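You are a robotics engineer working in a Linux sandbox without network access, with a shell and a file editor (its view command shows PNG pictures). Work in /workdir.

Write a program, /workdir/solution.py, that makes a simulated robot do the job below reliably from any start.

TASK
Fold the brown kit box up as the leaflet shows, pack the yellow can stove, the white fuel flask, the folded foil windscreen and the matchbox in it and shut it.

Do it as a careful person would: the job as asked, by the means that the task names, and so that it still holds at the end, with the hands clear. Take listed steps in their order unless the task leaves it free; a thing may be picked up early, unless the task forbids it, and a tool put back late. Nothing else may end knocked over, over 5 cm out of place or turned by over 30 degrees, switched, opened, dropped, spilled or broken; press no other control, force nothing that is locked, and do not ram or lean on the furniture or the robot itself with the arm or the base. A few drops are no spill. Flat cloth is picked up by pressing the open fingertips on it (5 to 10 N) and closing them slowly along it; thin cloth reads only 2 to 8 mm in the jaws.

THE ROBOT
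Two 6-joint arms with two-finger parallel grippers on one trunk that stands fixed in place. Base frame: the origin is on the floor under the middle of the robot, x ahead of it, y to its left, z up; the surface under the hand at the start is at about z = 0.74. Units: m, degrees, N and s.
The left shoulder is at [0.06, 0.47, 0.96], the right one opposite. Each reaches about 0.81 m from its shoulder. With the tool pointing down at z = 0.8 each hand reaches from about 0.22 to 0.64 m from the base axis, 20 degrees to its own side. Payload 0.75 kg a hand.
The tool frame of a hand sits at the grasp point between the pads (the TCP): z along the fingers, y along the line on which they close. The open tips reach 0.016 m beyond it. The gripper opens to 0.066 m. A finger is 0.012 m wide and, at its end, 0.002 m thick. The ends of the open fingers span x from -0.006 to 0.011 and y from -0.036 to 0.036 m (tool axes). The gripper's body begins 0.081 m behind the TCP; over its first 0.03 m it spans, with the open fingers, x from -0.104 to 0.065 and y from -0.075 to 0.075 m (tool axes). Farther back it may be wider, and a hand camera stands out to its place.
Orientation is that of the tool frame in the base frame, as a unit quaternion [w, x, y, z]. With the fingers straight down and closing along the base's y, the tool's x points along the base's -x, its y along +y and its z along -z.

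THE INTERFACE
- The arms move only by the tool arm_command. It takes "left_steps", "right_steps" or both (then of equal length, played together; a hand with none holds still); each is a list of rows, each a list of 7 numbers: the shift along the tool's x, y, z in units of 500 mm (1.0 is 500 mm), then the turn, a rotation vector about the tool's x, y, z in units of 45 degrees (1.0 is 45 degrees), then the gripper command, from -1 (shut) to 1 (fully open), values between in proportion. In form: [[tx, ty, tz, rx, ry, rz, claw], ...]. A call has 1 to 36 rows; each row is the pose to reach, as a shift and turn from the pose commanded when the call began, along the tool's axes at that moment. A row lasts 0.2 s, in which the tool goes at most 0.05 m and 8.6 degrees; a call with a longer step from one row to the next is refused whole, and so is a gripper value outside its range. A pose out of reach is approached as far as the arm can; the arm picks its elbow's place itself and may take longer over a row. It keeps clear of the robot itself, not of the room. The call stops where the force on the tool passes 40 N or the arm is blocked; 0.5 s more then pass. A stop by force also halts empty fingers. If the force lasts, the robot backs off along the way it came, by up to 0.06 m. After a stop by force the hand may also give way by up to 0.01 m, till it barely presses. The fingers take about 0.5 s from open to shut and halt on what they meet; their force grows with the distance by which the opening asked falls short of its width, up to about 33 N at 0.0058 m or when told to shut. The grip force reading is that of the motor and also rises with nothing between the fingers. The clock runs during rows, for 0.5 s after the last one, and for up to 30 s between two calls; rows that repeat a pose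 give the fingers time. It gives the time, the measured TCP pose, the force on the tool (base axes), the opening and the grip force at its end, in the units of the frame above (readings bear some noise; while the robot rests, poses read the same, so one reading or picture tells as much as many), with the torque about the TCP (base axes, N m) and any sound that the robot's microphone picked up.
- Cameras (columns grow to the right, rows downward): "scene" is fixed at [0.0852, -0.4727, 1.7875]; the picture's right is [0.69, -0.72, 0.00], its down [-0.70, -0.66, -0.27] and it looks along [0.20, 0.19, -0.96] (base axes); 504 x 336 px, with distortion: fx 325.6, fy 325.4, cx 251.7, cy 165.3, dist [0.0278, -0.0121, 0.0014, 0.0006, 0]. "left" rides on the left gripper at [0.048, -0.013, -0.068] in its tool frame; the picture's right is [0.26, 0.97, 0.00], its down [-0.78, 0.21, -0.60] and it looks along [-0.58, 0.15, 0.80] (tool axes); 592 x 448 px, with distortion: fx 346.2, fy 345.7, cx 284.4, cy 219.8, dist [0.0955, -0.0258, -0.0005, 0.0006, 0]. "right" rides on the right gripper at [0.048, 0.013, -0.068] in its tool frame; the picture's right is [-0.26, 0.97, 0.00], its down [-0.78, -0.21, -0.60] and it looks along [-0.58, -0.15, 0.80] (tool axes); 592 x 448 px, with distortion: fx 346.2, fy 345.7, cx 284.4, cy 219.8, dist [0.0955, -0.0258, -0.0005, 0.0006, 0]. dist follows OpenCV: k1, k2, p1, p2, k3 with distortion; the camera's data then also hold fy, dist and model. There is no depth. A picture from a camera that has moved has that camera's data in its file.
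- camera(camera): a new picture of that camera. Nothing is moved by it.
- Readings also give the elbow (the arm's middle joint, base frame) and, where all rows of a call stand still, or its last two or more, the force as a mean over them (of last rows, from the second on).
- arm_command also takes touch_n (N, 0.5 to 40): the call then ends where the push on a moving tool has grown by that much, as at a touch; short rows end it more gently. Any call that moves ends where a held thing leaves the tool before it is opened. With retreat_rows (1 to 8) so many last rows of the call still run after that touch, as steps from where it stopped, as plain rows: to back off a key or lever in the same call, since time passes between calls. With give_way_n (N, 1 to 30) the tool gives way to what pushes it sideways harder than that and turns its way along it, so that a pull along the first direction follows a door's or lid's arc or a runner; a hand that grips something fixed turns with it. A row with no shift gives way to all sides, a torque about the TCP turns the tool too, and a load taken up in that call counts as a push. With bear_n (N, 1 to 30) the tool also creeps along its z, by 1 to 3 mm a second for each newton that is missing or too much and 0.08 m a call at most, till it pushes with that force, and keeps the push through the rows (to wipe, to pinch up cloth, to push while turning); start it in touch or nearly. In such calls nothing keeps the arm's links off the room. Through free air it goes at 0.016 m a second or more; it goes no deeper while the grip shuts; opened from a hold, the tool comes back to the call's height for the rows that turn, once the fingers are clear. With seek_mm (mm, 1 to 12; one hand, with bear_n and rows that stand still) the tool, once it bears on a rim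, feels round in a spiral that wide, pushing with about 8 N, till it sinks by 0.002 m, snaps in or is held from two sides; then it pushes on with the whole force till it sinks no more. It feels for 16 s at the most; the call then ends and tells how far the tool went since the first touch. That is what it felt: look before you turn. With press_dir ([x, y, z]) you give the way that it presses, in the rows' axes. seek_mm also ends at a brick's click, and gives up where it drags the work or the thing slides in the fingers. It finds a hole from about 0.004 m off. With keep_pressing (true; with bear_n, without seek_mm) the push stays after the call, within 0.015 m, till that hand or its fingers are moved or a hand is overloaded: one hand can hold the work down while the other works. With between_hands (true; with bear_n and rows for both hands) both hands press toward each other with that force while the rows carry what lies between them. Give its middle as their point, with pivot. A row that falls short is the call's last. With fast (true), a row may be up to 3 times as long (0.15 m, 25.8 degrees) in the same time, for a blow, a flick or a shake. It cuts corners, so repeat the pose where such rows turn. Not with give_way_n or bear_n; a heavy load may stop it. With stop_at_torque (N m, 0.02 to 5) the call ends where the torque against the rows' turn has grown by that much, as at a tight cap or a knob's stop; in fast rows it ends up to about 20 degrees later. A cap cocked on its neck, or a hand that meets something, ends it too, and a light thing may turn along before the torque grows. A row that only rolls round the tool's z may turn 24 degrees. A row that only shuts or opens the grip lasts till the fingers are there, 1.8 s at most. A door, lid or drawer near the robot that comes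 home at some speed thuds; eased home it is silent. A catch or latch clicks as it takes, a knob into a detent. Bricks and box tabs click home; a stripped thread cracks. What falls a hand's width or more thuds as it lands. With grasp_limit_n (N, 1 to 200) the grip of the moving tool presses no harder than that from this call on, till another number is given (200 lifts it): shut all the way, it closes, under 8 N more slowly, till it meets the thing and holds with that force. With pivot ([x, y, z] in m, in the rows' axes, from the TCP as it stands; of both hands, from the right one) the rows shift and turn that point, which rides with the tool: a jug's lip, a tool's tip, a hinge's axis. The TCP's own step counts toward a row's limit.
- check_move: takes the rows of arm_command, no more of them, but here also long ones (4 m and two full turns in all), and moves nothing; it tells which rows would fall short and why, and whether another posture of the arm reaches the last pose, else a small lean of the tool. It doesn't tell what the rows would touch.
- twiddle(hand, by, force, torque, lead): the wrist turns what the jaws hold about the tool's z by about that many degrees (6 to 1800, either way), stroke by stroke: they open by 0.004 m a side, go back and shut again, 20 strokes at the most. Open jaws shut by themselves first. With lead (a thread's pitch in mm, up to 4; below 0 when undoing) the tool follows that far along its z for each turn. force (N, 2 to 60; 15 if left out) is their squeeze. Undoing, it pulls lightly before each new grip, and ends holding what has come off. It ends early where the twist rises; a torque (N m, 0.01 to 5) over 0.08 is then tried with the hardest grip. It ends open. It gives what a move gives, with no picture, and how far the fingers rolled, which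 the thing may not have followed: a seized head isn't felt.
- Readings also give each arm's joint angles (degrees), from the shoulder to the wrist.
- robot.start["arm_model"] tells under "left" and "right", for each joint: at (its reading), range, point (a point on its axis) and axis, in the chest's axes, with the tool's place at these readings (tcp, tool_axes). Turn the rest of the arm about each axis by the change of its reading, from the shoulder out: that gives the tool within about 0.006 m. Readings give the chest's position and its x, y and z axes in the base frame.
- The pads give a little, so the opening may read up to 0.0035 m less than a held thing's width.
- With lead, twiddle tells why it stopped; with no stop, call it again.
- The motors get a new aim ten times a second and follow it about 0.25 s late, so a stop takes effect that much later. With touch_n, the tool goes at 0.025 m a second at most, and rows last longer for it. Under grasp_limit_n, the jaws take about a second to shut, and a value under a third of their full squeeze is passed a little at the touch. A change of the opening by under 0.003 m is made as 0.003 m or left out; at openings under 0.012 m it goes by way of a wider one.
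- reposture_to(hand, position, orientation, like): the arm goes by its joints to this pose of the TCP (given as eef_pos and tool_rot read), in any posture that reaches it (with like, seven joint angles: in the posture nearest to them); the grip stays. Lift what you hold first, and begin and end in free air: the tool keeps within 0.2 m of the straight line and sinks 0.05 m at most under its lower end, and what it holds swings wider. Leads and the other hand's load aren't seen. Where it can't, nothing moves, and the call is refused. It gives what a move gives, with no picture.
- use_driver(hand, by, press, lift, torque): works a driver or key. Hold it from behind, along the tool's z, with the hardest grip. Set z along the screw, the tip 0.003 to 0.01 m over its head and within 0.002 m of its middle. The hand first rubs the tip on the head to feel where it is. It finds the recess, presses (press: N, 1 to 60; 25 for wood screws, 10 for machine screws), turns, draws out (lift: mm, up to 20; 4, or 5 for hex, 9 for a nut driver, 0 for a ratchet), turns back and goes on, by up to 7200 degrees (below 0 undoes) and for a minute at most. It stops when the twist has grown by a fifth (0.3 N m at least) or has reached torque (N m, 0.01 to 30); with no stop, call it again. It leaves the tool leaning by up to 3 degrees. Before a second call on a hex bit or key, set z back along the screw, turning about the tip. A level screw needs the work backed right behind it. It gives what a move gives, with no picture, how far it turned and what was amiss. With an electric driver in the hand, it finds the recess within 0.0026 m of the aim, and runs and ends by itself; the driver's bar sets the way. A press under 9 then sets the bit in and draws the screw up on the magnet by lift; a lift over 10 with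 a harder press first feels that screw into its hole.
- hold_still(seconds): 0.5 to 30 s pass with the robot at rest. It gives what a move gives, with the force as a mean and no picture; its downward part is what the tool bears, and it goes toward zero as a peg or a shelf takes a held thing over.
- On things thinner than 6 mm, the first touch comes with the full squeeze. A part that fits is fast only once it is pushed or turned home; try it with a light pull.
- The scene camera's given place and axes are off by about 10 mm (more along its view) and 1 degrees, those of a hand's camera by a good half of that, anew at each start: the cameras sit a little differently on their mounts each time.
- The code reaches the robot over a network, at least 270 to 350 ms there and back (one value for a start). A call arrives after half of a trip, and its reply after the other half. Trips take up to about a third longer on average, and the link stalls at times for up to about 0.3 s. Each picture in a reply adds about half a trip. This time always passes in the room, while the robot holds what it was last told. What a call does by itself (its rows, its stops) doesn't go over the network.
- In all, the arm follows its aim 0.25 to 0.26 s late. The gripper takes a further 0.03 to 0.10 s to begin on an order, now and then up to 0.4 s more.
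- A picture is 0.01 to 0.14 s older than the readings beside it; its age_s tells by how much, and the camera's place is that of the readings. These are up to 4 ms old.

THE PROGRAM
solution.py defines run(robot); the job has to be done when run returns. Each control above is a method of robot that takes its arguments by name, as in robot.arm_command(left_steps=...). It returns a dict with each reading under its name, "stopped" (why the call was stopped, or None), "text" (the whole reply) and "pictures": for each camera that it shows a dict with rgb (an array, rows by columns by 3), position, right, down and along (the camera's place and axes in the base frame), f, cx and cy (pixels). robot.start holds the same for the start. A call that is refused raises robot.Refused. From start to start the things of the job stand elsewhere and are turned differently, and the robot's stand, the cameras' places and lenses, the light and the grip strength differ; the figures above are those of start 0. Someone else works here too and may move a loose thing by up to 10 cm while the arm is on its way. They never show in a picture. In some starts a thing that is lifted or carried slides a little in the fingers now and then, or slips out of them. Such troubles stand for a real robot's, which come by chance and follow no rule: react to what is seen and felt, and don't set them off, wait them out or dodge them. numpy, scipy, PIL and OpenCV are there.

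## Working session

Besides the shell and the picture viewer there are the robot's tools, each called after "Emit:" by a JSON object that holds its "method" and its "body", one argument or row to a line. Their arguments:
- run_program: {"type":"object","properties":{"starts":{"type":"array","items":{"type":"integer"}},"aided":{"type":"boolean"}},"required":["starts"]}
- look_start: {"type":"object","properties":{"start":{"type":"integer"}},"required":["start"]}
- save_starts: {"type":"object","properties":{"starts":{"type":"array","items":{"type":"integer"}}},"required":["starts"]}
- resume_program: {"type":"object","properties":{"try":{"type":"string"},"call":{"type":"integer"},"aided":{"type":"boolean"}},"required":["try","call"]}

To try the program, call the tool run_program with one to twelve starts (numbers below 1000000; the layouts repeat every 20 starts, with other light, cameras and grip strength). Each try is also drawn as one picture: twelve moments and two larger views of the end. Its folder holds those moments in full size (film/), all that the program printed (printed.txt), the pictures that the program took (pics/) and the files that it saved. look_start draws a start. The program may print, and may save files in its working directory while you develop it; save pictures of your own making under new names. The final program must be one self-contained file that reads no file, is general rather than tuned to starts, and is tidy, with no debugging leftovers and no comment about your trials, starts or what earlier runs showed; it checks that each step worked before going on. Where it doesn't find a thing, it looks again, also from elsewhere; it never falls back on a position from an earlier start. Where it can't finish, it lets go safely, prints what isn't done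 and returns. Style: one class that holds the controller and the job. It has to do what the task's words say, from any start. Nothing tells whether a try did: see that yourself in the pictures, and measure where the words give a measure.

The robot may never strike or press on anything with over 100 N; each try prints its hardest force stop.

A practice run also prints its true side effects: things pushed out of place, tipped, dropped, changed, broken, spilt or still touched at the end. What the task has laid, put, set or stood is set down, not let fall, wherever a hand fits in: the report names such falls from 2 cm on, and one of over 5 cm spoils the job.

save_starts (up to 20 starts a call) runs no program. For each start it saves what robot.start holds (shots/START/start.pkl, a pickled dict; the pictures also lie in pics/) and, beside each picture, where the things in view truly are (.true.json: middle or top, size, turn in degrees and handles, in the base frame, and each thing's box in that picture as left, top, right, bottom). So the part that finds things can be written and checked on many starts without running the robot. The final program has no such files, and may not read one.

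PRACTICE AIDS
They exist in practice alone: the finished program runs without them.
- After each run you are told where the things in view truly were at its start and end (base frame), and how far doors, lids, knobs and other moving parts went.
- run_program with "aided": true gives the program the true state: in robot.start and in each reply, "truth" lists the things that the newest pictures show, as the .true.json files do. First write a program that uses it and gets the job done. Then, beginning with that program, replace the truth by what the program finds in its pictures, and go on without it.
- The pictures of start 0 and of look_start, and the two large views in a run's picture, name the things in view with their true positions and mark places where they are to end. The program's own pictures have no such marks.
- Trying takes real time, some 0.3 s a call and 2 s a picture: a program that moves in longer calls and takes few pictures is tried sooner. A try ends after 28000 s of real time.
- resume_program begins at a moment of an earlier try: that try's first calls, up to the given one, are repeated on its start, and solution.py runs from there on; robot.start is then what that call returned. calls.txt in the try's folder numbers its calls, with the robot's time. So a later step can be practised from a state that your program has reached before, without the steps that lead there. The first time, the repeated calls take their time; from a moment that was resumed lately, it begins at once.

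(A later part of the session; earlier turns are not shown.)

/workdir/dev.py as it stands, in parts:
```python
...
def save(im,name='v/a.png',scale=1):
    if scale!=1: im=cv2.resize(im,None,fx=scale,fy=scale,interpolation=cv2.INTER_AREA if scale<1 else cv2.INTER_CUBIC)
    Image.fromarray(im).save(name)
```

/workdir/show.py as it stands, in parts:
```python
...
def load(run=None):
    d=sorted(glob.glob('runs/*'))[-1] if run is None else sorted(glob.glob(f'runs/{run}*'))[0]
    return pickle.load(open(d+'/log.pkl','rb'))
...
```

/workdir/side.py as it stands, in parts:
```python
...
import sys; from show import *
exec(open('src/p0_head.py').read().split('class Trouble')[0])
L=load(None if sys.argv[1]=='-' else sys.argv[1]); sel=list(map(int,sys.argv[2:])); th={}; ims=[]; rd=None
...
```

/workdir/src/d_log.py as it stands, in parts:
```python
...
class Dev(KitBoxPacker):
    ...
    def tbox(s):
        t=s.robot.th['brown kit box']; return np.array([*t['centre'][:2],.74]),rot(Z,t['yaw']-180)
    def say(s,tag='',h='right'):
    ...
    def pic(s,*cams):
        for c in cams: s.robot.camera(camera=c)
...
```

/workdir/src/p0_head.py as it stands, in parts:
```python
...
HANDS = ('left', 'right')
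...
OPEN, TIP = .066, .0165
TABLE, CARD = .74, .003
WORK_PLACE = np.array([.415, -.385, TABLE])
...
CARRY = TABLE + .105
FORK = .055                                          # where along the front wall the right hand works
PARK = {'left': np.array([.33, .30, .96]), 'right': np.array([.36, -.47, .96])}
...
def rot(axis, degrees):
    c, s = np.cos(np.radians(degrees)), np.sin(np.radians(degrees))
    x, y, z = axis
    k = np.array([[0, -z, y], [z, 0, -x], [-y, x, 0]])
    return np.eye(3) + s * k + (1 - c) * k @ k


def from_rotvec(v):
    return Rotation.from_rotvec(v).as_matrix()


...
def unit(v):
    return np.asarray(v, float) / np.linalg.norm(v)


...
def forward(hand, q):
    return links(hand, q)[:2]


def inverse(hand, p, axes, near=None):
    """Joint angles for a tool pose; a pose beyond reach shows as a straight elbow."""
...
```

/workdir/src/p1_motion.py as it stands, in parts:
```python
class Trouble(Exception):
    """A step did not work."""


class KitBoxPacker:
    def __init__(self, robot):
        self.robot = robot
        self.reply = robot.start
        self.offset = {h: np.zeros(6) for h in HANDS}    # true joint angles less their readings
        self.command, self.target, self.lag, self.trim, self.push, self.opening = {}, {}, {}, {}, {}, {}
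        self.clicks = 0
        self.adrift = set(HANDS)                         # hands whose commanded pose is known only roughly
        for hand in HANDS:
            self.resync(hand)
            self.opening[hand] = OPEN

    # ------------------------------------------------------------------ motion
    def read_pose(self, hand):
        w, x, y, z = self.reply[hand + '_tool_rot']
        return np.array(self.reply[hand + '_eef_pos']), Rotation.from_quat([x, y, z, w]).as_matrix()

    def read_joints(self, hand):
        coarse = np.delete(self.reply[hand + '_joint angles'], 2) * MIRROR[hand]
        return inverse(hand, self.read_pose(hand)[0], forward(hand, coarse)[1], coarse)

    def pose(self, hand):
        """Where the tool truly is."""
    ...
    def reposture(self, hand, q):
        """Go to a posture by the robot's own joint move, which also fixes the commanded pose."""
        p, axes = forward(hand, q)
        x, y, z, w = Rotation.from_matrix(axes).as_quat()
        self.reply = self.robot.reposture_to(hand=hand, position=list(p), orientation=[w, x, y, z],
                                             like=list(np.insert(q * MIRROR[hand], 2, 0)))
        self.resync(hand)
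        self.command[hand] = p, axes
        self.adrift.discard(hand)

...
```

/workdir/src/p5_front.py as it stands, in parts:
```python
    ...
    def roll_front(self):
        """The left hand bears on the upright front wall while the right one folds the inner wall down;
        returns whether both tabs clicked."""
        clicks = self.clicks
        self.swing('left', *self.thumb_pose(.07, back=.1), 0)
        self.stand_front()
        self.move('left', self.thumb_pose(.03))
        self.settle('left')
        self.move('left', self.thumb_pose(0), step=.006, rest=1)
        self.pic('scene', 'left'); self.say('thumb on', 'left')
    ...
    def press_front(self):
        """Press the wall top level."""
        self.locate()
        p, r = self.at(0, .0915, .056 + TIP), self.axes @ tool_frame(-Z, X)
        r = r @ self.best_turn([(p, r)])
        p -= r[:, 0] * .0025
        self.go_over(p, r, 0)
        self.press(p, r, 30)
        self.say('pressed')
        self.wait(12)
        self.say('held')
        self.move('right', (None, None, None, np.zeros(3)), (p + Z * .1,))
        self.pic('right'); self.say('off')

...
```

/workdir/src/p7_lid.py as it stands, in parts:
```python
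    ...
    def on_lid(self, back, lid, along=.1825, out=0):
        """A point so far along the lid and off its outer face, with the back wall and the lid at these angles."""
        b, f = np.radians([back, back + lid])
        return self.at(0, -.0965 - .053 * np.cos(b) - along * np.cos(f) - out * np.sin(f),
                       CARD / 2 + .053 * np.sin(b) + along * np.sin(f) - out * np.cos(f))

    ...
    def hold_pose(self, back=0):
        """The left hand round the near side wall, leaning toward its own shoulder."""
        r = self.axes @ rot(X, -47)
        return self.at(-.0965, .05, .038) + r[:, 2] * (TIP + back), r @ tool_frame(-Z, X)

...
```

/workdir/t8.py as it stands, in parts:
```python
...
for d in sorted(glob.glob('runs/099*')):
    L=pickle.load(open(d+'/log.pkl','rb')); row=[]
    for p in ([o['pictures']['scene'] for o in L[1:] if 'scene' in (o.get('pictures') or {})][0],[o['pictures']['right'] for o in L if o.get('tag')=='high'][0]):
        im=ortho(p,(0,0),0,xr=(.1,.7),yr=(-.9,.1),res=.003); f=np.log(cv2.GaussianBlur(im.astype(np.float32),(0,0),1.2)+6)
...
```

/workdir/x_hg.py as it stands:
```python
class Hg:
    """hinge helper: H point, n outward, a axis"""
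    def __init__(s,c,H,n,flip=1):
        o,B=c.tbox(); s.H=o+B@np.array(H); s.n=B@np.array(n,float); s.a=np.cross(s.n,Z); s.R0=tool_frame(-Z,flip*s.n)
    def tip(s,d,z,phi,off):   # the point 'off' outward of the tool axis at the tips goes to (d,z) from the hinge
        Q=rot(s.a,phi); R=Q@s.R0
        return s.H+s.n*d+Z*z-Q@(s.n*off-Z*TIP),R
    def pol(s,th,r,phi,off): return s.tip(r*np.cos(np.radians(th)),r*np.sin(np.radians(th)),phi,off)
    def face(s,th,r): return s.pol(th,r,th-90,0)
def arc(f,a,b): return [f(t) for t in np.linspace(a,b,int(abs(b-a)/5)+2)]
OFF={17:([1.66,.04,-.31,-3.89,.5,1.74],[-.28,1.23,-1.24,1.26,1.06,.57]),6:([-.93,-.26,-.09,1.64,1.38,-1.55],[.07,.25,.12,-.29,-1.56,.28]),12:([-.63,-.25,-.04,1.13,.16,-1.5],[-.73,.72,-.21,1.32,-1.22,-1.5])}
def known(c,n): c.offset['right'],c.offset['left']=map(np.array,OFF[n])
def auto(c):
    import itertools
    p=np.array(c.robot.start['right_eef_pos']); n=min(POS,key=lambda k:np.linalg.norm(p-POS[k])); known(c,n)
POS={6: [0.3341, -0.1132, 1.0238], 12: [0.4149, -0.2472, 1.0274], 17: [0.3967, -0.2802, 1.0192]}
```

View /workdir/v/a.png

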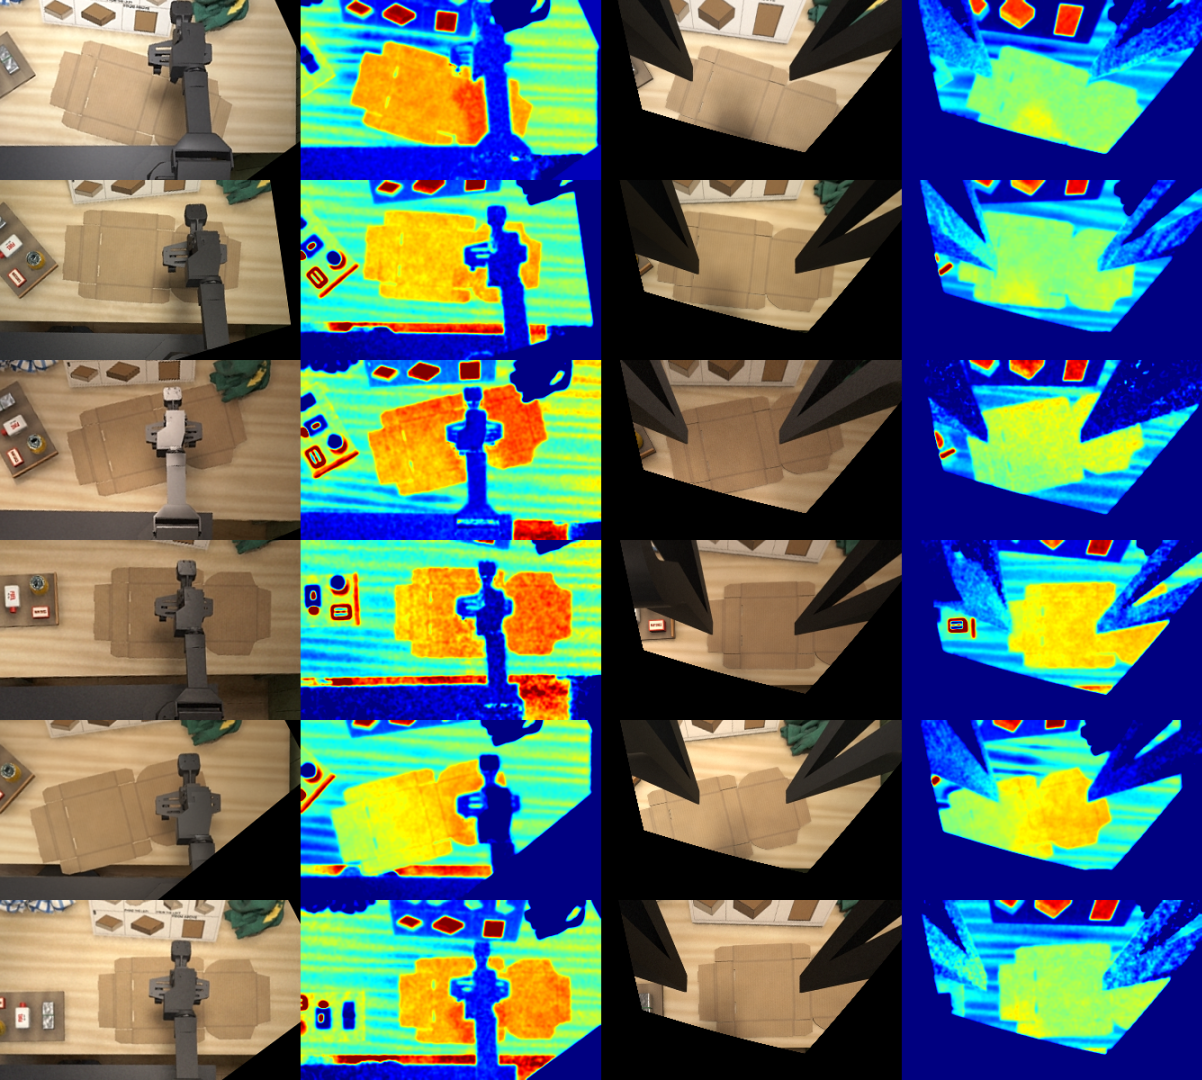

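```bash
cd /workdir && python3 - <<'E'
s=open('src/p0_head.py').read()
i=s.index('class Trouble') if 'class Trouble' in s else None
print(i)
E
cat > src/p0b_sight.py <<'E'


# ---- the box: x across it, y toward its front wall
def mirrored(outline, signs=(-1, 1)):
    return [(x * signs[0], y * signs[1]) for x, y in outline[::-1]]


def whole(half):
    return half + mirrored(half)


SIDE = [(.0965, -.0935), (.149, -.0935), (.149, .0935), (.0965, .0935)]
EAR = [(.147, .0935), (.147, .131), (.136, .1512), (.1, .1512), (.1, .0935)]
WING = [(.092, -.327), (.1345, -.3095), (.1345, -.204), (.128, -.188), (.118, -.173), (.106, -.1615), (.092, -.155)]
SLOT = [(.035, .0876), (.035, .0924), (.0716, .0924), (.0716, .0876)]
# each panel's parent, and its outline on the flat blank, anticlockwise from one end of its crease to the other
PANELS = {
    'floor': (None, whole([(.0965, -.0965), (.0965, .0965)])),
    'far side': ('floor', SIDE),
    'near side': ('floor', mirrored(SIDE)),
    'far front ear': ('far side', EAR),
    'far back ear': ('far side', mirrored(EAR, (1, -1))),
    'near front ear': ('near side', mirrored(EAR)),
    'near back ear': ('near side', mirrored(mirrored(EAR, (1, -1)))),
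    'front wall': ('floor', whole([(.097, .0965), (.097, .1495)])),
    'wall top': ('front wall', whole([(.097, .1495), (.0925, .156)])),
    'inner wall': ('wall top', whole([(.0925, .156), (.0895, .206), (.069, .206), (.067, .2088), (.039, .2088),
                                      (.037, .206)])),
    'back wall': ('floor', whole([(-.097, -.0965), (-.097, -.1495)])),
    'lid': ('back wall', whole([(-.092, -.1495), (-.092, -.332)])),
    'far wing': ('lid', WING),
    'near wing': ('lid', mirrored(WING)),
    'flap': ('lid', whole([(-.086, -.332), (-.0755, -.3775)]))}
NAMES = list(PANELS)
OUTLINES = [np.pad(outline, ((0, 0), (0, 1))) for _, outline in PANELS.values()]
# the outline of an open finger as the hand's camera sees it, in tool axes
FINGER = np.array([[-.0125, .033, -.035], [-.0025, .033, .0165], [.0075, .034, .0165], [.018, .05, -.03]])

# ---- what is estimated from pictures: for each hand its joint offsets and how its camera sits,
# the play in the pose of one picture, the box's place (x, y, yaw) and the angle of each panel to its parent
ARM = {'left': slice(0, 12), 'right': slice(12, 24)}
PLAY, PLACE, FOLDS = slice(24, 30), slice(30, 33), slice(33, 48)
ARM_SPREAD = np.array([1.5, 1, 1, 2.5, 2, 2, .005, .005, .005, .6, .6, .6])
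PLAY_SPREAD = np.array([.0006, .0006, .0006, .1, .1, .1])


def family(name):
    """The numbers of a panel and of all that hang on it."""
    return [NAMES.index(name)] + [i for child in NAMES if PANELS[child][0] == name for i in family(child)]


def half_planes(outline):
    """Eight rows (a, b, c) such that ax + by + c tells how far outside the outline's hull a point is."""
    hull = cv2.convexHull(np.float32(outline[:, :2]))[:, 0].astype(float)
    normals = np.array([unit([y, -x]) for x, y in np.roll(hull, -1, 0) - hull])
    return np.resize(np.c_[normals, -(normals * hull).sum(1)], (8, 3))


HULLS = np.array([half_planes(outline) for outline in OUTLINES])


def blank_marks(spacing=.005):
    """Points along the blank's cut edges and creases: panel, place, direction, and whether on a crease."""
    marks = []
    slots = [(0, np.pad(slot, ((0, 0), (0, 1)))) for slot in (SLOT, mirrored(SLOT))]
    for panel, outline in list(enumerate(OUTLINES))[1:] + slots:
        for i, (a, b) in enumerate(zip(np.roll(outline, 1, 0), outline)):
            crease, along = panel > 0 and i == 0, unit(b - a)
            n = int(np.linalg.norm(b - a) / spacing / (1 + crease) - .2)
            for p in a + (b - a) * (np.arange(n)[:, None] + .5) / max(n, 1):
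                beyond = p + np.cross(along, Z) * .0005 + Z
                if crease and NAMES[panel] not in ('wall top', 'inner wall') or panel == 0 \
                        or (HULLS @ beyond).max(1).min() > 0 or NAMES[panel] == 'inner wall' and not crease:
                    marks.append((panel, p, along, crease))
    return [np.array(column) for column in zip(*marks)]


MARK_PANEL, MARK_PLACE, MARK_ALONG, MARK_CREASE = blank_marks()


def panel_frames(state):
    """For each panel the turn and the shift that bring it from the flat blank to where it is."""
    x, y, yaw = state[PLACE]
    turns, shifts = [rot(Z, yaw)], [np.array([x, y, TABLE + CARD / 2])]
    for name, outline, angle in zip(NAMES[1:], OUTLINES[1:], state[FOLDS][1:]):
        parent = NAMES.index(PANELS[name][0])
        turns.append(turns[parent] @ rot(unit(outline[0] - outline[-1]), angle))
        shifts.append(shifts[parent] + (turns[parent] - turns[-1]) @ outline[0])
    return np.array(turns), np.array(shifts)


def hidden(points, owners, frames, eye):
    """Which points have a panel other than their own between them and the eye."""
    turns, shifts = frames
    start = (points - shifts[:, None]) @ turns
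    ray = unit_rows(eye - points) @ turns
    distance = -start[..., 2] / np.where(np.abs(ray[..., 2]) < 1e-6, 1e-6, ray[..., 2])
    hit = start + ray * distance[..., None] + Z
    return (((hit @ HULLS.transpose(0, 2, 1)).max(2) < .001) & (distance > .003)
            & (np.arange(len(turns))[:, None] != owners)).any(0)


def unit_rows(rows):
    return rows / np.maximum(np.linalg.norm(rows, axis=-1, keepdims=True), 1e-9)


def project(picture, camera, points):
    """Pixels of points; those out of the lens's field land far outside the picture."""
    eye, axes = camera
    x, y, z = np.moveaxis((points - eye) @ axes, -1, 0)
    x, y = x / np.maximum(z, 1e-4), y / np.maximum(z, 1e-4)
    k1, k2, p1, p2, _ = picture['dist']
    r2 = np.minimum(x * x + y * y, 2)
    radial = 1 + k1 * r2 + k2 * r2 * r2
    u = picture['f'] * (x * radial + 2 * p1 * x * y + p2 * (r2 + 2 * x * x)) + picture['cx']
    v = picture['fy'] * (y * radial + p1 * (r2 + 2 * y * y) + 2 * p2 * x * y) + picture['cy']
    return np.stack([u, v], -1).clip(-1e4, 1e4)


def sample(image, pixels):
    flat = np.float32(pixels).reshape(len(pixels), -1, 2)
    return cv2.remap(image, flat, None, cv2.INTER_LINEAR).reshape(pixels.shape[:-1] + image.shape[2:])


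def tones(rgb):
    """Brightness, redness and yellowness, as logarithms, so that shade leaves the last two alone."""
    r, g, b = np.moveaxis(np.log(cv2.GaussianBlur(np.float32(rgb), (0, 0), .6) + 6), -1, 0)
    return np.dstack([.3 * r + .5 * g + .2 * b, r - g, g - b])


def edge_peaks(picture, pixels, normals, kinds, widths, reach):
    """Along each normal, the places that look like the expected edge: a step (kind 0), the dark band of
    a cut (1) or a crease (2). Returns their offsets and weights, and where the picture is not covered."""
    offsets = np.arange(-reach - 8, reach + 9)
    line = pixels[:, None] + offsets[:, None] * normals[:, None]
    strip = line[:, :, None] + np.arange(-3, 4, 1.5)[:, None] * (normals[:, ::-1] * [1, -1])[:, None, None]
    profile = sample(picture['tones'], strip).mean(2)
    slope = gaussian_filter1d(profile, 1.1, axis=1, order=1) - .8 * gaussian_filter1d(profile, 3.5, axis=1, order=1)
    step = np.linalg.norm(slope * [1, 2.5, 1], axis=2)
    light = gaussian_filter1d(profile[..., 0], .9, axis=1)
    aside = np.round(widths / 2 + 2).clip(2, 7).astype(int)[:, None]
    flanks = [np.take_along_axis(light, (np.arange(len(offsets)) + s * aside).clip(0, len(offsets) - 1), 1) for s in (-1, 1)]
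    valley = np.minimum(*flanks) - light
    strength = np.choose(kinds[:, None], [step / .012, np.maximum(valley / .05, step / .06), valley / .025])[:, 7:-7]
    free = sample(picture['free'], line[:, 8:-8]) > .99
    before, here, after = strength[:, :-2], strength[:, 1:-1].clip(0), strength[:, 2:]
    peak = (here > before) & (here >= after) & free
    where = offsets[8:-8] + np.where(peak, .5 * (after - before) / np.maximum(2 * here - before - after, 1e-6), 0)
    return where, peak * here ** 3 / (1 + here ** 3), free


def edge_odds(where, weight, free, shift, blur):
    """For each peak, how much it speaks for an edge at that shift, against the clutter along its normal."""
    clutter = (weight.sum(1, keepdims=True) + .8) / (free.sum(1, keepdims=True) + 40)
    return .7 * weight * np.exp(-.5 * ((where - shift[:, None]) / blur) ** 2) / (2.5 * blur * clutter)
E
cat > src/p2_vision.py <<'E'

    # ------------------------------------------------------------------ seeing the box
    def camera(self, picture, state):
        """Where the camera truly is, and its axes."""
        if 'hand' not in picture:
            return picture['camera']
        arm, play = state[ARM[picture['hand']]], state[PLAY]
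        p, axes = forward(picture['hand'], picture['joints'] + arm[:6])
        place, turn = self.mount[picture['hand']]
        return p + axes @ (place + arm[6:9]) + play[:3], from_rotvec(np.radians(play[3:])) @ axes @ from_rotvec(np.radians(arm[9:])) @ turn

    def finger_pixels(self, picture, state, points):
        """Pixels of points that are given in tool axes."""
        arm = state[ARM[picture['hand']]]
        place, turn = self.mount[picture['hand']]
        return project(picture, (place + arm[6:9], from_rotvec(np.radians(arm[9:])) @ turn), points)

    def develop(self, picture, name):
        """Add to a picture its tones, the joints at which it was taken and what the fingers leave free of it."""
        axes = Rotation.from_matrix(np.array([picture['right'], picture['down'], picture['along']]).T).as_matrix()
        picture = dict(picture, tones=tones(picture['rgb']), camera=(np.array(picture['position']), axes))
        if name in HANDS:
            place, turn = self.mount[name]
            axes = axes @ turn.T
            picture.update(hand=name, joints=inverse(name, picture['position'] - axes @ place, axes, self.read_joints(name)))
        self.mask_fingers(picture, name in self.fingers_seen)
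        return picture

    def mask_fingers(self, picture, fingers):
        free = np.pad(np.ones(np.array(picture['rgb'].shape[:2]) - 6, np.float32), 3)
        for side in (1, -1) if fingers else ():
            a, b, c, d = self.finger_pixels(picture, self.state, FINGER * [1, side, 1])
            outline = np.int32([b + 9 * (a - b), b, c, c + 9 * (d - c)])
            cv2.fillPoly(free, [outline], 0)
            cv2.polylines(free, [outline], True, 0, 13)
        picture['free'] = free

    def box_edges(self, picture, state, skip, reach):
        """The edges that the box shows in this state: a function that gives their pixels in any state,
        and their normals, kinds, widths and panels."""
        frames, camera = panel_frames(state), self.camera(picture, state)
        turns, angle = frames[0][MARK_PANEL], state[FOLDS][MARK_PANEL]
        points = (turns @ MARK_PLACE[..., None])[..., 0] + frames[1][MARK_PANEL]
        distance = np.linalg.norm(camera[0] - points, axis=1)
        view = ((camera[0] - points)[:, None] @ turns)[:, 0] / distance[:, None]
        out = np.cross(MARK_ALONG, Z)
        facing, above = (view * out).sum(1), view[:, 2]
        width = np.where(MARK_CREASE, 1.6 * np.abs(above), facing) / np.hypot(facing, above) * CARD * picture['f'] / distance
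        kind = np.where(MARK_CREASE, 2 * (angle < 35), width > .8).astype(int)
        local = MARK_PLACE + np.outer(np.sign(above) * (kind != 1), Z * CARD / 2)
        local -= out * (MARK_CREASE * CARD / 2 * np.tan(np.radians(angle.clip(0, 120) / 2)))[:, None]
        points = (turns @ local[..., None])[..., 0] + frames[1][MARK_PANEL]
        pixels = project(picture, camera, points)
        along = project(picture, camera, points + (turns @ MARK_ALONG[..., None])[..., 0] * .001) - pixels
        size = np.array(picture['rgb'].shape[1::-1])
        use = ((np.abs(pixels - size / 2) < size / 2 + reach).all(1) & ~np.isin(MARK_PANEL, skip)
               & (np.linalg.norm(along, axis=1) > .25) & (~MARK_CREASE | (above > .1)))
        use[use] = ~hidden(points[use], MARK_PANEL[use], frames, camera[0])
        local, panel = local[use], MARK_PANEL[use]

        def pixels_in(state):
            turns, shifts = panel_frames(state)
            return project(picture, self.camera(picture, state), (turns[panel] @ local[..., None])[..., 0] + shifts[panel])

        return pixels_in, unit_rows(along[use])[:, ::-1] * [1, -1], kind[use], width[use], panel

    def finger_edges(self, picture, state):
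        """As box_edges, for the ends of the fingers."""
        a, b, c, d = FINGER
        ends = [(b, a, np.linspace(.04, .4, 16)), (b, c, np.linspace(.2, .8, 12)), (c, d, np.linspace(.04, .4, 16))]
        points, along = [np.array([v * [1, side, 1] for side in (1, -1) for v in column]) for column in
                         zip(*[(p + (q - p) * s, q - p) for p, q, shares in ends for s in shares])]
        along = self.finger_pixels(picture, state, points + along * .01) - self.finger_pixels(picture, state, points)
        none = np.zeros(len(points), int)
        return lambda s: self.finger_pixels(picture, s, points), unit_rows(along)[:, ::-1] * [1, -1], none, none, none

    def fit(self, picture, edges, state, prior, spread, reach):
        """Move the state so that the edges fall on those of the picture, up to reach pixels away.
        Returns the state, its covariance and, for each edge point, how well it is borne out (nan if covered)."""
        pixels_in, normals, kinds, widths, _ = edges
        if len(normals) < 10:
            return state, spread, np.full(len(normals), np.nan)
        pixels, sigma = pixels_in(state), np.sqrt(np.diag(spread))
        slopes = np.array([((pixels_in(state + nudge * 1e-3) - pixels) * normals).sum(1) * 1e3 / s if s else np.zeros(len(pixels))
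                           for nudge, s in zip(np.diag(sigma), sigma)]).T
        values, vectors = np.linalg.eigh(spread / np.outer(sigma + 1e-12, sigma + 1e-12))
        root = sigma[:, None] * vectors * np.sqrt(values.clip(0))
        effect, base = slopes @ root, slopes @ (prior - state)
        where, weight, free = edge_peaks(picture, pixels, normals, kinds, widths, reach)
        rows = np.arange(len(pixels))
        guess = np.linalg.lstsq(root / (sigma[:, None] + 1e-12), (state - prior) / (sigma + 1e-12), rcond=1e-6)[0]
        gram = effect.T @ effect / len(pixels)
        if reach > 8:
            crowd = guess[None]
            for blur in np.geomspace(reach / 2.5, 1.5, 8):
                clutter = (weight.sum(1, keepdims=True) + .8) / (free.sum(1, keepdims=True) + 40)
                odds = np.where(free, np.log(.3 + .7 * gaussian_filter1d(weight, max(blur / 2.5, 1), axis=1) / clutter), 0)
                odds = np.pad(odds, ((0, 0), (1, 1)))
                scatter = np.linalg.cholesky(np.linalg.inv(np.eye(len(guess)) + 6 * gram / blur ** 2))
                crowd = np.vstack([crowd, crowd[self.random.integers(len(crowd), size=1200)]
                                   + self.random.normal(size=(1200, len(guess))) @ scatter.T * .8])
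                index = (crowd @ effect.T + base + reach + 1.5).clip(0, 2 * reach + 2).astype(int)
                crowd = crowd[np.argsort((crowd ** 2).sum(1) / 2 - .2 * odds[rows, index].sum(1))[:20]]
            guess = crowd[0]
        for blur in np.geomspace(3, .8, 8):
            odds = edge_odds(where, weight, free, base + effect @ guess, blur)
            share = odds / (odds.sum(1, keepdims=True) + .3)
            trust = .2 / blur ** 2
            information = np.eye(len(guess)) + effect.T @ (effect * share.sum(1)[:, None]) * trust
            guess = np.linalg.solve(information, effect.T @ (share * (where - base[:, None])).sum(1) * trust)
        index = (base + effect @ guess + reach + .5).clip(0, 2 * reach).astype(int)
        return (prior + root @ guess, root @ np.linalg.inv(information) @ root.T,
                np.where(free[rows, index], share.sum(1), np.nan))

    def scan(self, picture, state, name, skip):
        """The angle of a panel at which the picture fits best."""
        i, scores = FOLDS.start + NAMES.index(name), {}
        sigma = np.sqrt(self.spread[i, i])
        for angle in np.arange(max(state[i] - 3 * sigma, 0), min(state[i] + 3 * sigma, 155), 2.5):
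            trial = state.copy()
            trial[i] = angle
            pixels_in, normals, kinds, widths, _ = self.box_edges(picture, trial, skip, 0)
            where, weight, free = edge_peaks(picture, pixels_in(trial), normals, kinds, widths, 4)
            odds = edge_odds(where, weight, free, np.zeros(len(where)), 1.5).sum(1)
            scores[angle] = .2 * np.log(.3 + odds)[free[:, 4]].sum() - ((angle - state[i]) / sigma) ** 2 / 2
        return max(scores, key=scores.get)

    def doubt(self, part, sigma):
        """Make part of the state less certain by sigma."""
        index = np.arange(len(self.state))[part]
        self.spread[index, index] += np.square(sigma)

    def forget(self, part, value, sigma):
        self.state[part] = value
        self.spread[part], self.spread[:, part] = 0, 0
        self.doubt(part, sigma)

    def see_fingers(self, picture):
        """Learn from the fingertips how the camera sits."""
        state = self.state
        for reach in (45, 12, 5):
            state, spread, support = self.fit(picture, self.finger_edges(picture, state), state, self.state, self.spread, reach)
        if np.nanmean(support) > .6:
            self.state, self.spread = state, spread
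            self.fingers_seen.add(picture['hand'])
            self.mask_fingers(picture, True)

    def track(self, picture, reaches=(24, 8)):
        """Update the state by a picture; returns whether the picture bears the box out."""
        self.forget(PLAY, 0, PLAY_SPREAD)
        vague = [name for name, variance in zip(NAMES, np.diag(self.spread)[FOLDS]) if variance > 100]
        state = self.state
        for reach in reaches:
            edges = self.box_edges(picture, state, sum(map(family, vague), []), reach)
            state, spread, support = self.fit(picture, edges, state, self.state, self.spread, reach)
        while vague:
            name = vague.pop(0)
            state[FOLDS][NAMES.index(name)] = self.scan(picture, state, name, sum(map(family, vague), []))
        for reach in (6, 4):
            edges = self.box_edges(picture, state, [], 0)
            state, spread, support = self.fit(picture, edges, state, self.state, self.spread, reach)
        self.support = support; self.edges = edges; self.trial = state
        if np.nansum(support) < 25 or np.nanmean(support) < .3:
            return False
        self.state, self.spread = state, spread
        return True

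    def top_view(self, picture, corner, shape, cell, height):
        """The picture's tones on a level plane (rows along x), and where they are known."""
        grid = np.dstack([*np.mgrid[:shape[0], :shape[1]] * cell, np.zeros(shape)]) + [*corner, height]
        pixels = project(picture, self.camera(picture, self.state), grid)
        return sample(picture['tones'], pixels), sample(picture['free'], pixels) > .99

    def find_box(self, picture, cell=.004):
        """Search the table for the box's shape in the card's redness."""
        corner = np.array([.05, -.9])
        view, known = self.top_view(picture, corner, (170, 270), cell, TABLE + CARD)
        red = view[..., 1] - np.median(view[..., 1][known & (view[..., 0] > np.median(view[..., 0][known]) - .3)])
        red = np.where(known & (np.abs(red) < .2), red.clip(-.08, .12), .02).astype(np.float32)
        eye, best = self.camera(picture, self.state)[0], []
        for yaw in range(-60, 61, 2):
            state, shape = self.state.copy(), np.zeros((221, 221), np.float32)
            state[PLACE.start + 2] = yaw
            for outline, turn, shift in zip(OUTLINES, *panel_frames(state)):
                rays = outline @ turn.T + shift - eye
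                shadow = (eye + rays * (TABLE + CARD - eye[2]) / rays[:, 2:])[:, :2] - state[PLACE][:2]
                cv2.fillPoly(shape, [np.int32((shadow[:, ::-1] / cell + 110) * 16)], 1, shift=4)
            kernel = cv2.GaussianBlur(shape, (0, 0), 1.5) - cv2.GaussianBlur(shape, (0, 0), 9)
            score = cv2.filter2D(red, -1, kernel, borderType=cv2.BORDER_CONSTANT)[40:140, 70:220]
            best.append((score.max(), *(np.unravel_index(score.argmax(), score.shape) + np.array([40, 70])) * cell + corner, yaw))
        self.forget(PLACE, max(best)[1:], [.015, .015, 2.5])
E
python3 - <<'E'
s=open('/workdir/src/p1_motion.py').read()
s=s.replace("""        self.offset = {h: np.zeros(6) for h in HANDS}    # true joint angles less their readings
""","""        self.random = np.random.default_rng(0)
        self.state, self.spread = np.zeros(FOLDS.stop), np.zeros((FOLDS.stop, FOLDS.stop))
        self.state[PLACE] = *WORK_PLACE[:2], 0
        self.mount, self.fingers_seen = {}, set()
""").replace("""            self.opening[hand] = OPEN

""","""            self.opening[hand] = OPEN
            (p, axes), picture = self.read_pose(hand), robot.start['pictures'][hand]
            turn = Rotation.from_matrix(np.array([picture['right'], picture['down'], picture['along']]).T).as_matrix()
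            self.mount[hand] = (picture['position'] - p) @ axes, axes.T @ turn
            self.doubt(ARM[hand], ARM_SPREAD)

    @property
    def offset(self):
        \"\"\"The true joint angles less their readings.\"\"\"
        return {hand: self.state[ARM[hand]][:6] for hand in HANDS}

""")
open('/workdir/src/p1_motion.py','w').write(s)
E
sed -i 's/^def known.*/def known(c,n): c.state[12:18],c.state[:6]=OFF[n]/' x_hg.py
cat > hv.py <<'E'
import glob,pickle,time,sys,types,warnings
warnings.filterwarnings('ignore')
exec(''.join(open(f).read() for f in sorted(glob.glob('/workdir/src/p[0-8]*.py'))))
from dev import grid,save
def loadrun(d): return pickle.load(open(sorted(glob.glob(f'/workdir/runs/{d}*'))[0]+'/log.pkl','rb'))
def make(L): return KitBoxPacker(types.SimpleNamespace(start=L[0]))
def pics(c,L,names=('left','right','scene')):
    c.th={}
    for o in L:
        for t in o.get('truth') or []: c.th[t['name']]=t
        if 'right_eef_pos' in o: c.reply=o
        if o['n']:
            for k,p in (o.get('pictures') or {}).items():
                if k in names: yield o,k,p
def draw(c,pic,label='',edges=None,state=None,sup=None):
    edges=edges or c.edges; state=c.trial if state is None else state; sup=c.support if sup is None else sup
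    im=(255*(pic['rgb']/255.)**.75).astype(np.uint8); im[pic['free']<.5]//=2; im=im.copy()
    for (u,v),s,k in zip(edges[0](state),sup,edges[2]):
        if s==s: cv2.circle(im,(int(u*16+.5),int(v*16+.5)),14,((0,255,0),(0,255,255),(0,90,255))[k] if s>.5 else (255,0,0),-1,cv2.LINE_AA,4)
    im=im[::-1,::-1].copy(); cv2.putText(im,label,(5,22),0,.7,(255,255,0),2); return im
def boxerr(c):
    t=c.th['brown kit box']; return np.r_[(c.state[PLACE][:2]-t['centre'][:2])*1e3,(c.state[PLACE][2]-t['yaw'])%360-180]
np.set_printoptions(precision=1,suppress=True,linewidth=200)
E
cat > t9.py <<'E'
from hv import *
print(len(MARK_PANEL),MARK_CREASE.sum())
ims=[]
for d in ('099_start1','099_start23','099_start44','099_start67','099_start88','099_start110'):
    L=loadrun(d+('' if d!='099_start1' else '')); c=make(L)
    sc=[p for o,k,p in pics(c,L,['scene'])][0]; t=time.time(); c.find_box(c.develop(sc,'scene')); print(d,boxerr(c),time.time()-t)
    for h in HANDS:
        p=c.develop([p for o,k,p in pics(c,L,[h])][0],h); c.see_fingers(p); print(h,h in c.fingers_seen,c.state[ARM[h]][6:]*[1e3,1e3,1e3,1,1,1])
        e=c.finger_edges(p,c.state); s=c.fit(p,e,c.state,c.state,c.spread,5)[2]; ims.append(draw(c,p,d[4:],e,c.state,s))
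save(grid(ims[:6],3),scale=.75)
E
python3 t9.py
```

```text
None
605 159
099_start1 [28. 28.  0.] 0.29410505294799805
left True [-2.6 -2.1  3.  -0.3  0.2  0.6]
right True [ 1.9 -1.6 -0.  -0.6  0.1 -0.2]
099_start23 [4. 4. 0.] 0.29819321632385254
left True [-1.6  5.7  2.1  0.3 -0.1  0. ]
right True [-0.3  0.1 -0.4  0.2  0.1 -0.4]
099_start44 [37.  4.  1.] 0.3096330165863037
left True [ 0.1  0.5 -5.7  0.   0.1  0.1]
right True [-1.8  0.1  2.4 -0.3  0.   0.1]
099_start67 [-28. 132. -19.] 0.2999846935272217
left True [-3.   3.9  1.   0.2 -0.2 -0. ]
right True [ 5.7  0.9 -9.   0.   0.2 -0.5]
099_start88 [-103.  320.  -11.] 0.3026740550994873
left True [-0.8 -0.5  0.9  0.1  0.3 -0.5]
right True [ 2.7  1.7 -7.4  0.   0.2 -0.2]
099_start110 [-80. 115. -11.] 0.3014557361602783
left True [ 4.  -1.3 -1.1  0.4  0.4  0.1]
right True [-3.9  3.5  0.5  0.  -0.2 -0.2]
```

View /workdir/v/a.png

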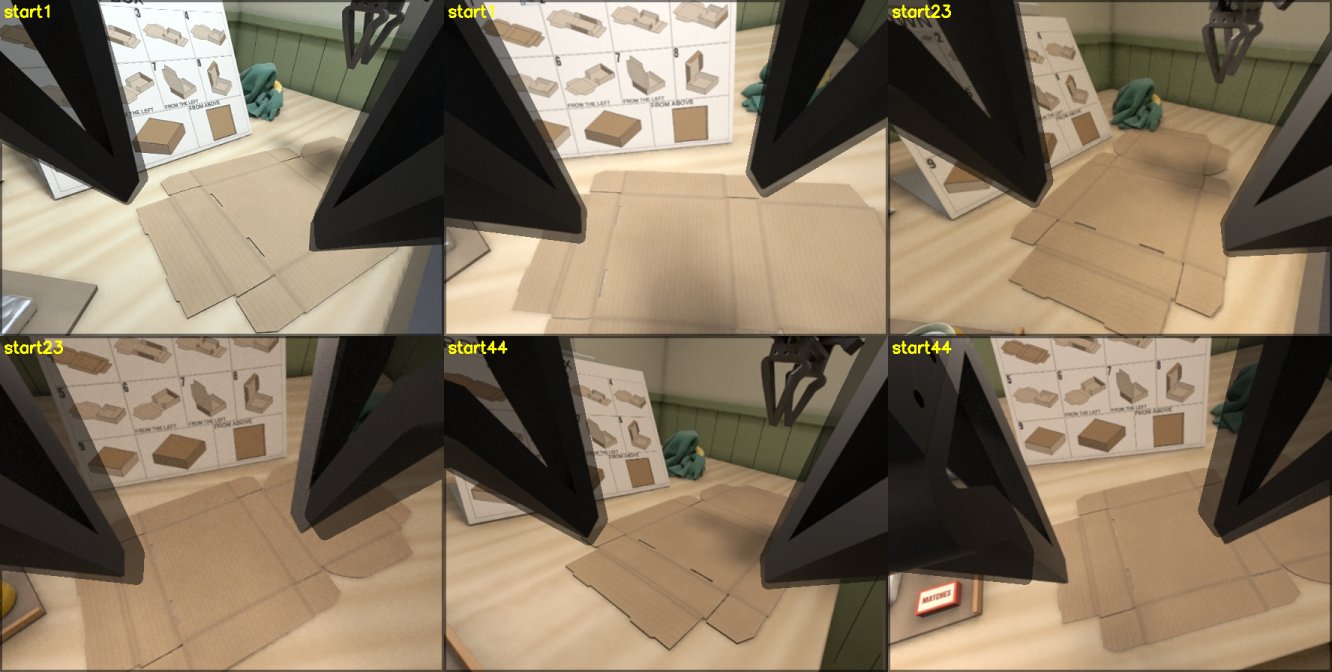

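```bash
cd /workdir && cat > t9.py <<'E'
from hv import *
ims=[]
for d in ('099_start44','099_start23'):
    L=loadrun(d); c=make(L); print(c.mount['right'][0]*1e3,c.mount['left'][0]*1e3)
    P=[p for o,k,p in pics(c,L,['right'])]
    for p in [L[0]['pictures']['right'],P[0],P[1]]:
        p=c.develop(p,'right'); im=(255*(p['rgb']/255.)**.6).astype(np.uint8)
        for s in(1,-1): cv2.polylines(im,[np.int32(c.finger_pixels(p,c.state,FINGER*[1,s,1]))],False,(0,255,0))
        ims.append(im[::-1,::-1])
save(grid(ims,3),scale=.7)
E
python3 t9.py
```

```text
[ 47.9  13.  -67.9] [ 48.  -12.  -68.2]
[ 47.4  12.5 -67.9] [ 47.1 -13.  -68.5]
```

View /workdir/v/a.png

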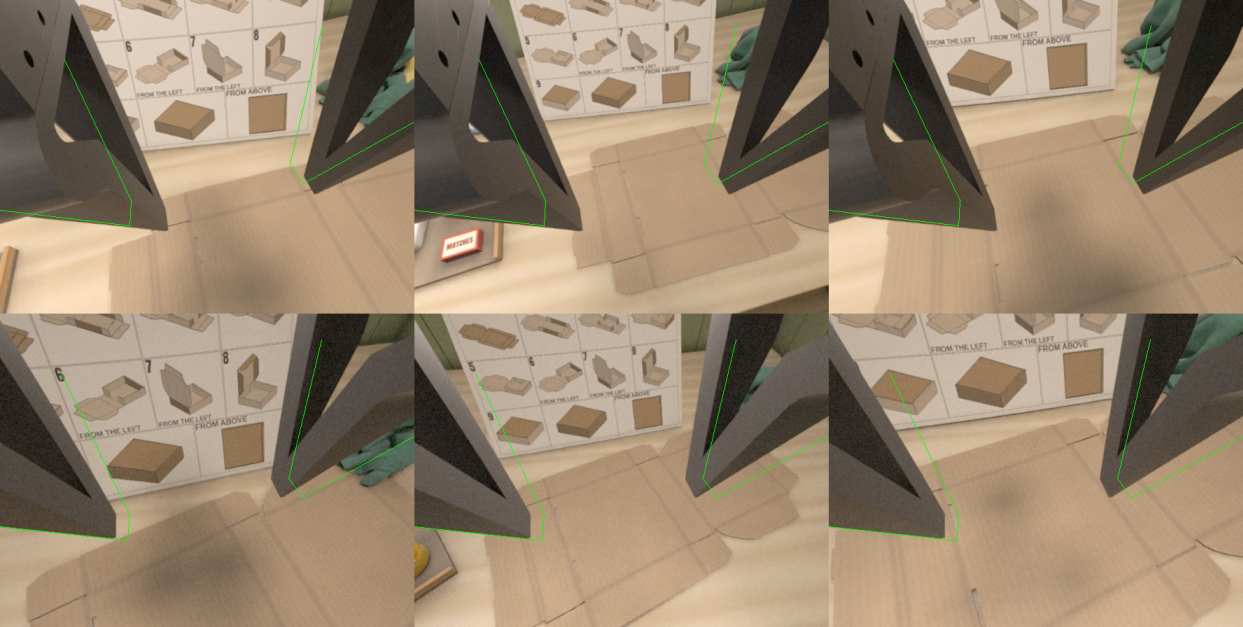

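```bash
cd /workdir && python3 - <<'E'
s=open('src/p2_vision.py').read()
s=s.replace("""        along = self.finger_pixels(picture, state, points + along * .01) - self.finger_pixels(picture, state, points)
        none = np.zeros(len(points), int)
        return lambda s: self.finger_pixels(picture, s, points), unit_rows(along)[:, ::-1] * [1, -1], none, none, none
""","""        along = self.finger_pixels(picture, state, points + along * .01) - self.finger_pixels(picture, state, points)
        outward = unit_rows(along)[:, ::-1] * [1, -1] * np.sign(points[:, 1:2])
        none = np.zeros(len(points), int)
        return lambda s, shift=0: self.finger_pixels(picture, s, points - shift), outward, none, none, none
""")
s=s.replace("""        ends = [(b, a, np.linspace(.04, .4, 16)), (b, c, np.linspace(.2, .8, 12)), (c, d, np.linspace(.04, .4, 16))]""",
"""        ends = [(a, b, np.linspace(.6, .96, 16)), (b, c, np.linspace(.2, .8, 12)), (c, d, np.linspace(.04, .4, 16))]""")
s=s.replace("""        state = self.state
        for reach in (45, 12, 5):
""","""        pixels_in, outward = self.finger_edges(picture, self.state)[:2]
        shifts = np.mgrid[-10:11, -10:11, -10:11].reshape(3, -1).T * .0018
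        pixels = pixels_in(self.state, shifts[:, None])[:, ::3]
        outside, inside = [sample(picture['tones'], pixels + outward[::3] * away) for away in (6, -6)]
        state = self.state.copy()
        state[ARM[picture['hand']]][6:9] += shifts[np.tanh((outside - inside) @ [2, 2, 2]).sum(1).argmax()]
        for reach in (8, 5):
""")
open('src/p2_vision.py','w').write(s)
E
cat > t9.py <<'E'
from hv import *
ims=[]
for d in ('099_start1','099_start23','099_start44','099_start67','099_start88','099_start110'):
    L=loadrun(d); c=make(L)
    sc=c.develop([p for o,k,p in pics(c,L,['scene'])][0],'scene'); c.find_box(sc); print(d,boxerr(c))
    view,known=c.top_view(sc,np.array([.05,-.9]),(170,270),.004,.743)
    red = view[..., 1] - np.median(view[..., 1][known & (view[..., 0] > np.median(view[..., 0][known]) - .3)])
    red = np.where(known & (np.abs(red) < .2), red.clip(-.08, .12), .02); im=np.dstack([np.uint8((red+.08)*1270)]*3)
    for o,t,s in zip(OUTLINES,*panel_frames(c.state)): cv2.polylines(im,[np.int32((((o@t.T+s)[:,:2]-[.05,-.9])/.004)[:,::-1])],True,(255,0,0))
    ims.append(im)
    for h in HANDS:
        p=c.develop([p for o,k,p in pics(c,L,[h])][0],h); c.see_fingers(p); print(h,h in c.fingers_seen,c.state[ARM[h]][6:]*[1e3,1e3,1e3,1,1,1])
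save(grid(ims,3),scale=1.4)
E
python3 t9.py
```

```text
099_start1 [28. 28.  0.]
left True [-3.4 -3.7  0.4  0.3 -0.2 -0.7]
right True [ 1.8 -0.6  1.7 -0.2  0.1 -0.4]
099_start23 [4. 4. 0.]
left True [-1.9  6.1  1.   0.6 -0.2  0.1]
right True [ 4.  -4.5 -4.1  0.5 -0.2  0.4]
099_start44 [37.  4.  1.]
left True [-1.   0.1 -3.8  0.4  0.  -0.6]
right True [  0.6  10.6 -14.1  -0.1  -0.2  -0. ]
099_start67 [-28. 132. -19.]
left True [-2.4  4.5 -1.   0.3 -0.1  0.2]
right True [ 5.7  0.9 -9.   0.   0.1 -0.6]
099_start88 [-103.  320.  -11.]
left True [ 2.1  2.9 -6.9  0.5  0.   0.1]
right True [-8.7 -2.5 11.6 -0.2 -0.  -0.5]
099_start110 [-80. 115. -11.]
left True [  8.9   0.2 -10.    0.1   0.1   0.1]
right True [-4.6  3.   0.6 -0.3 -0.2  0.2]
```

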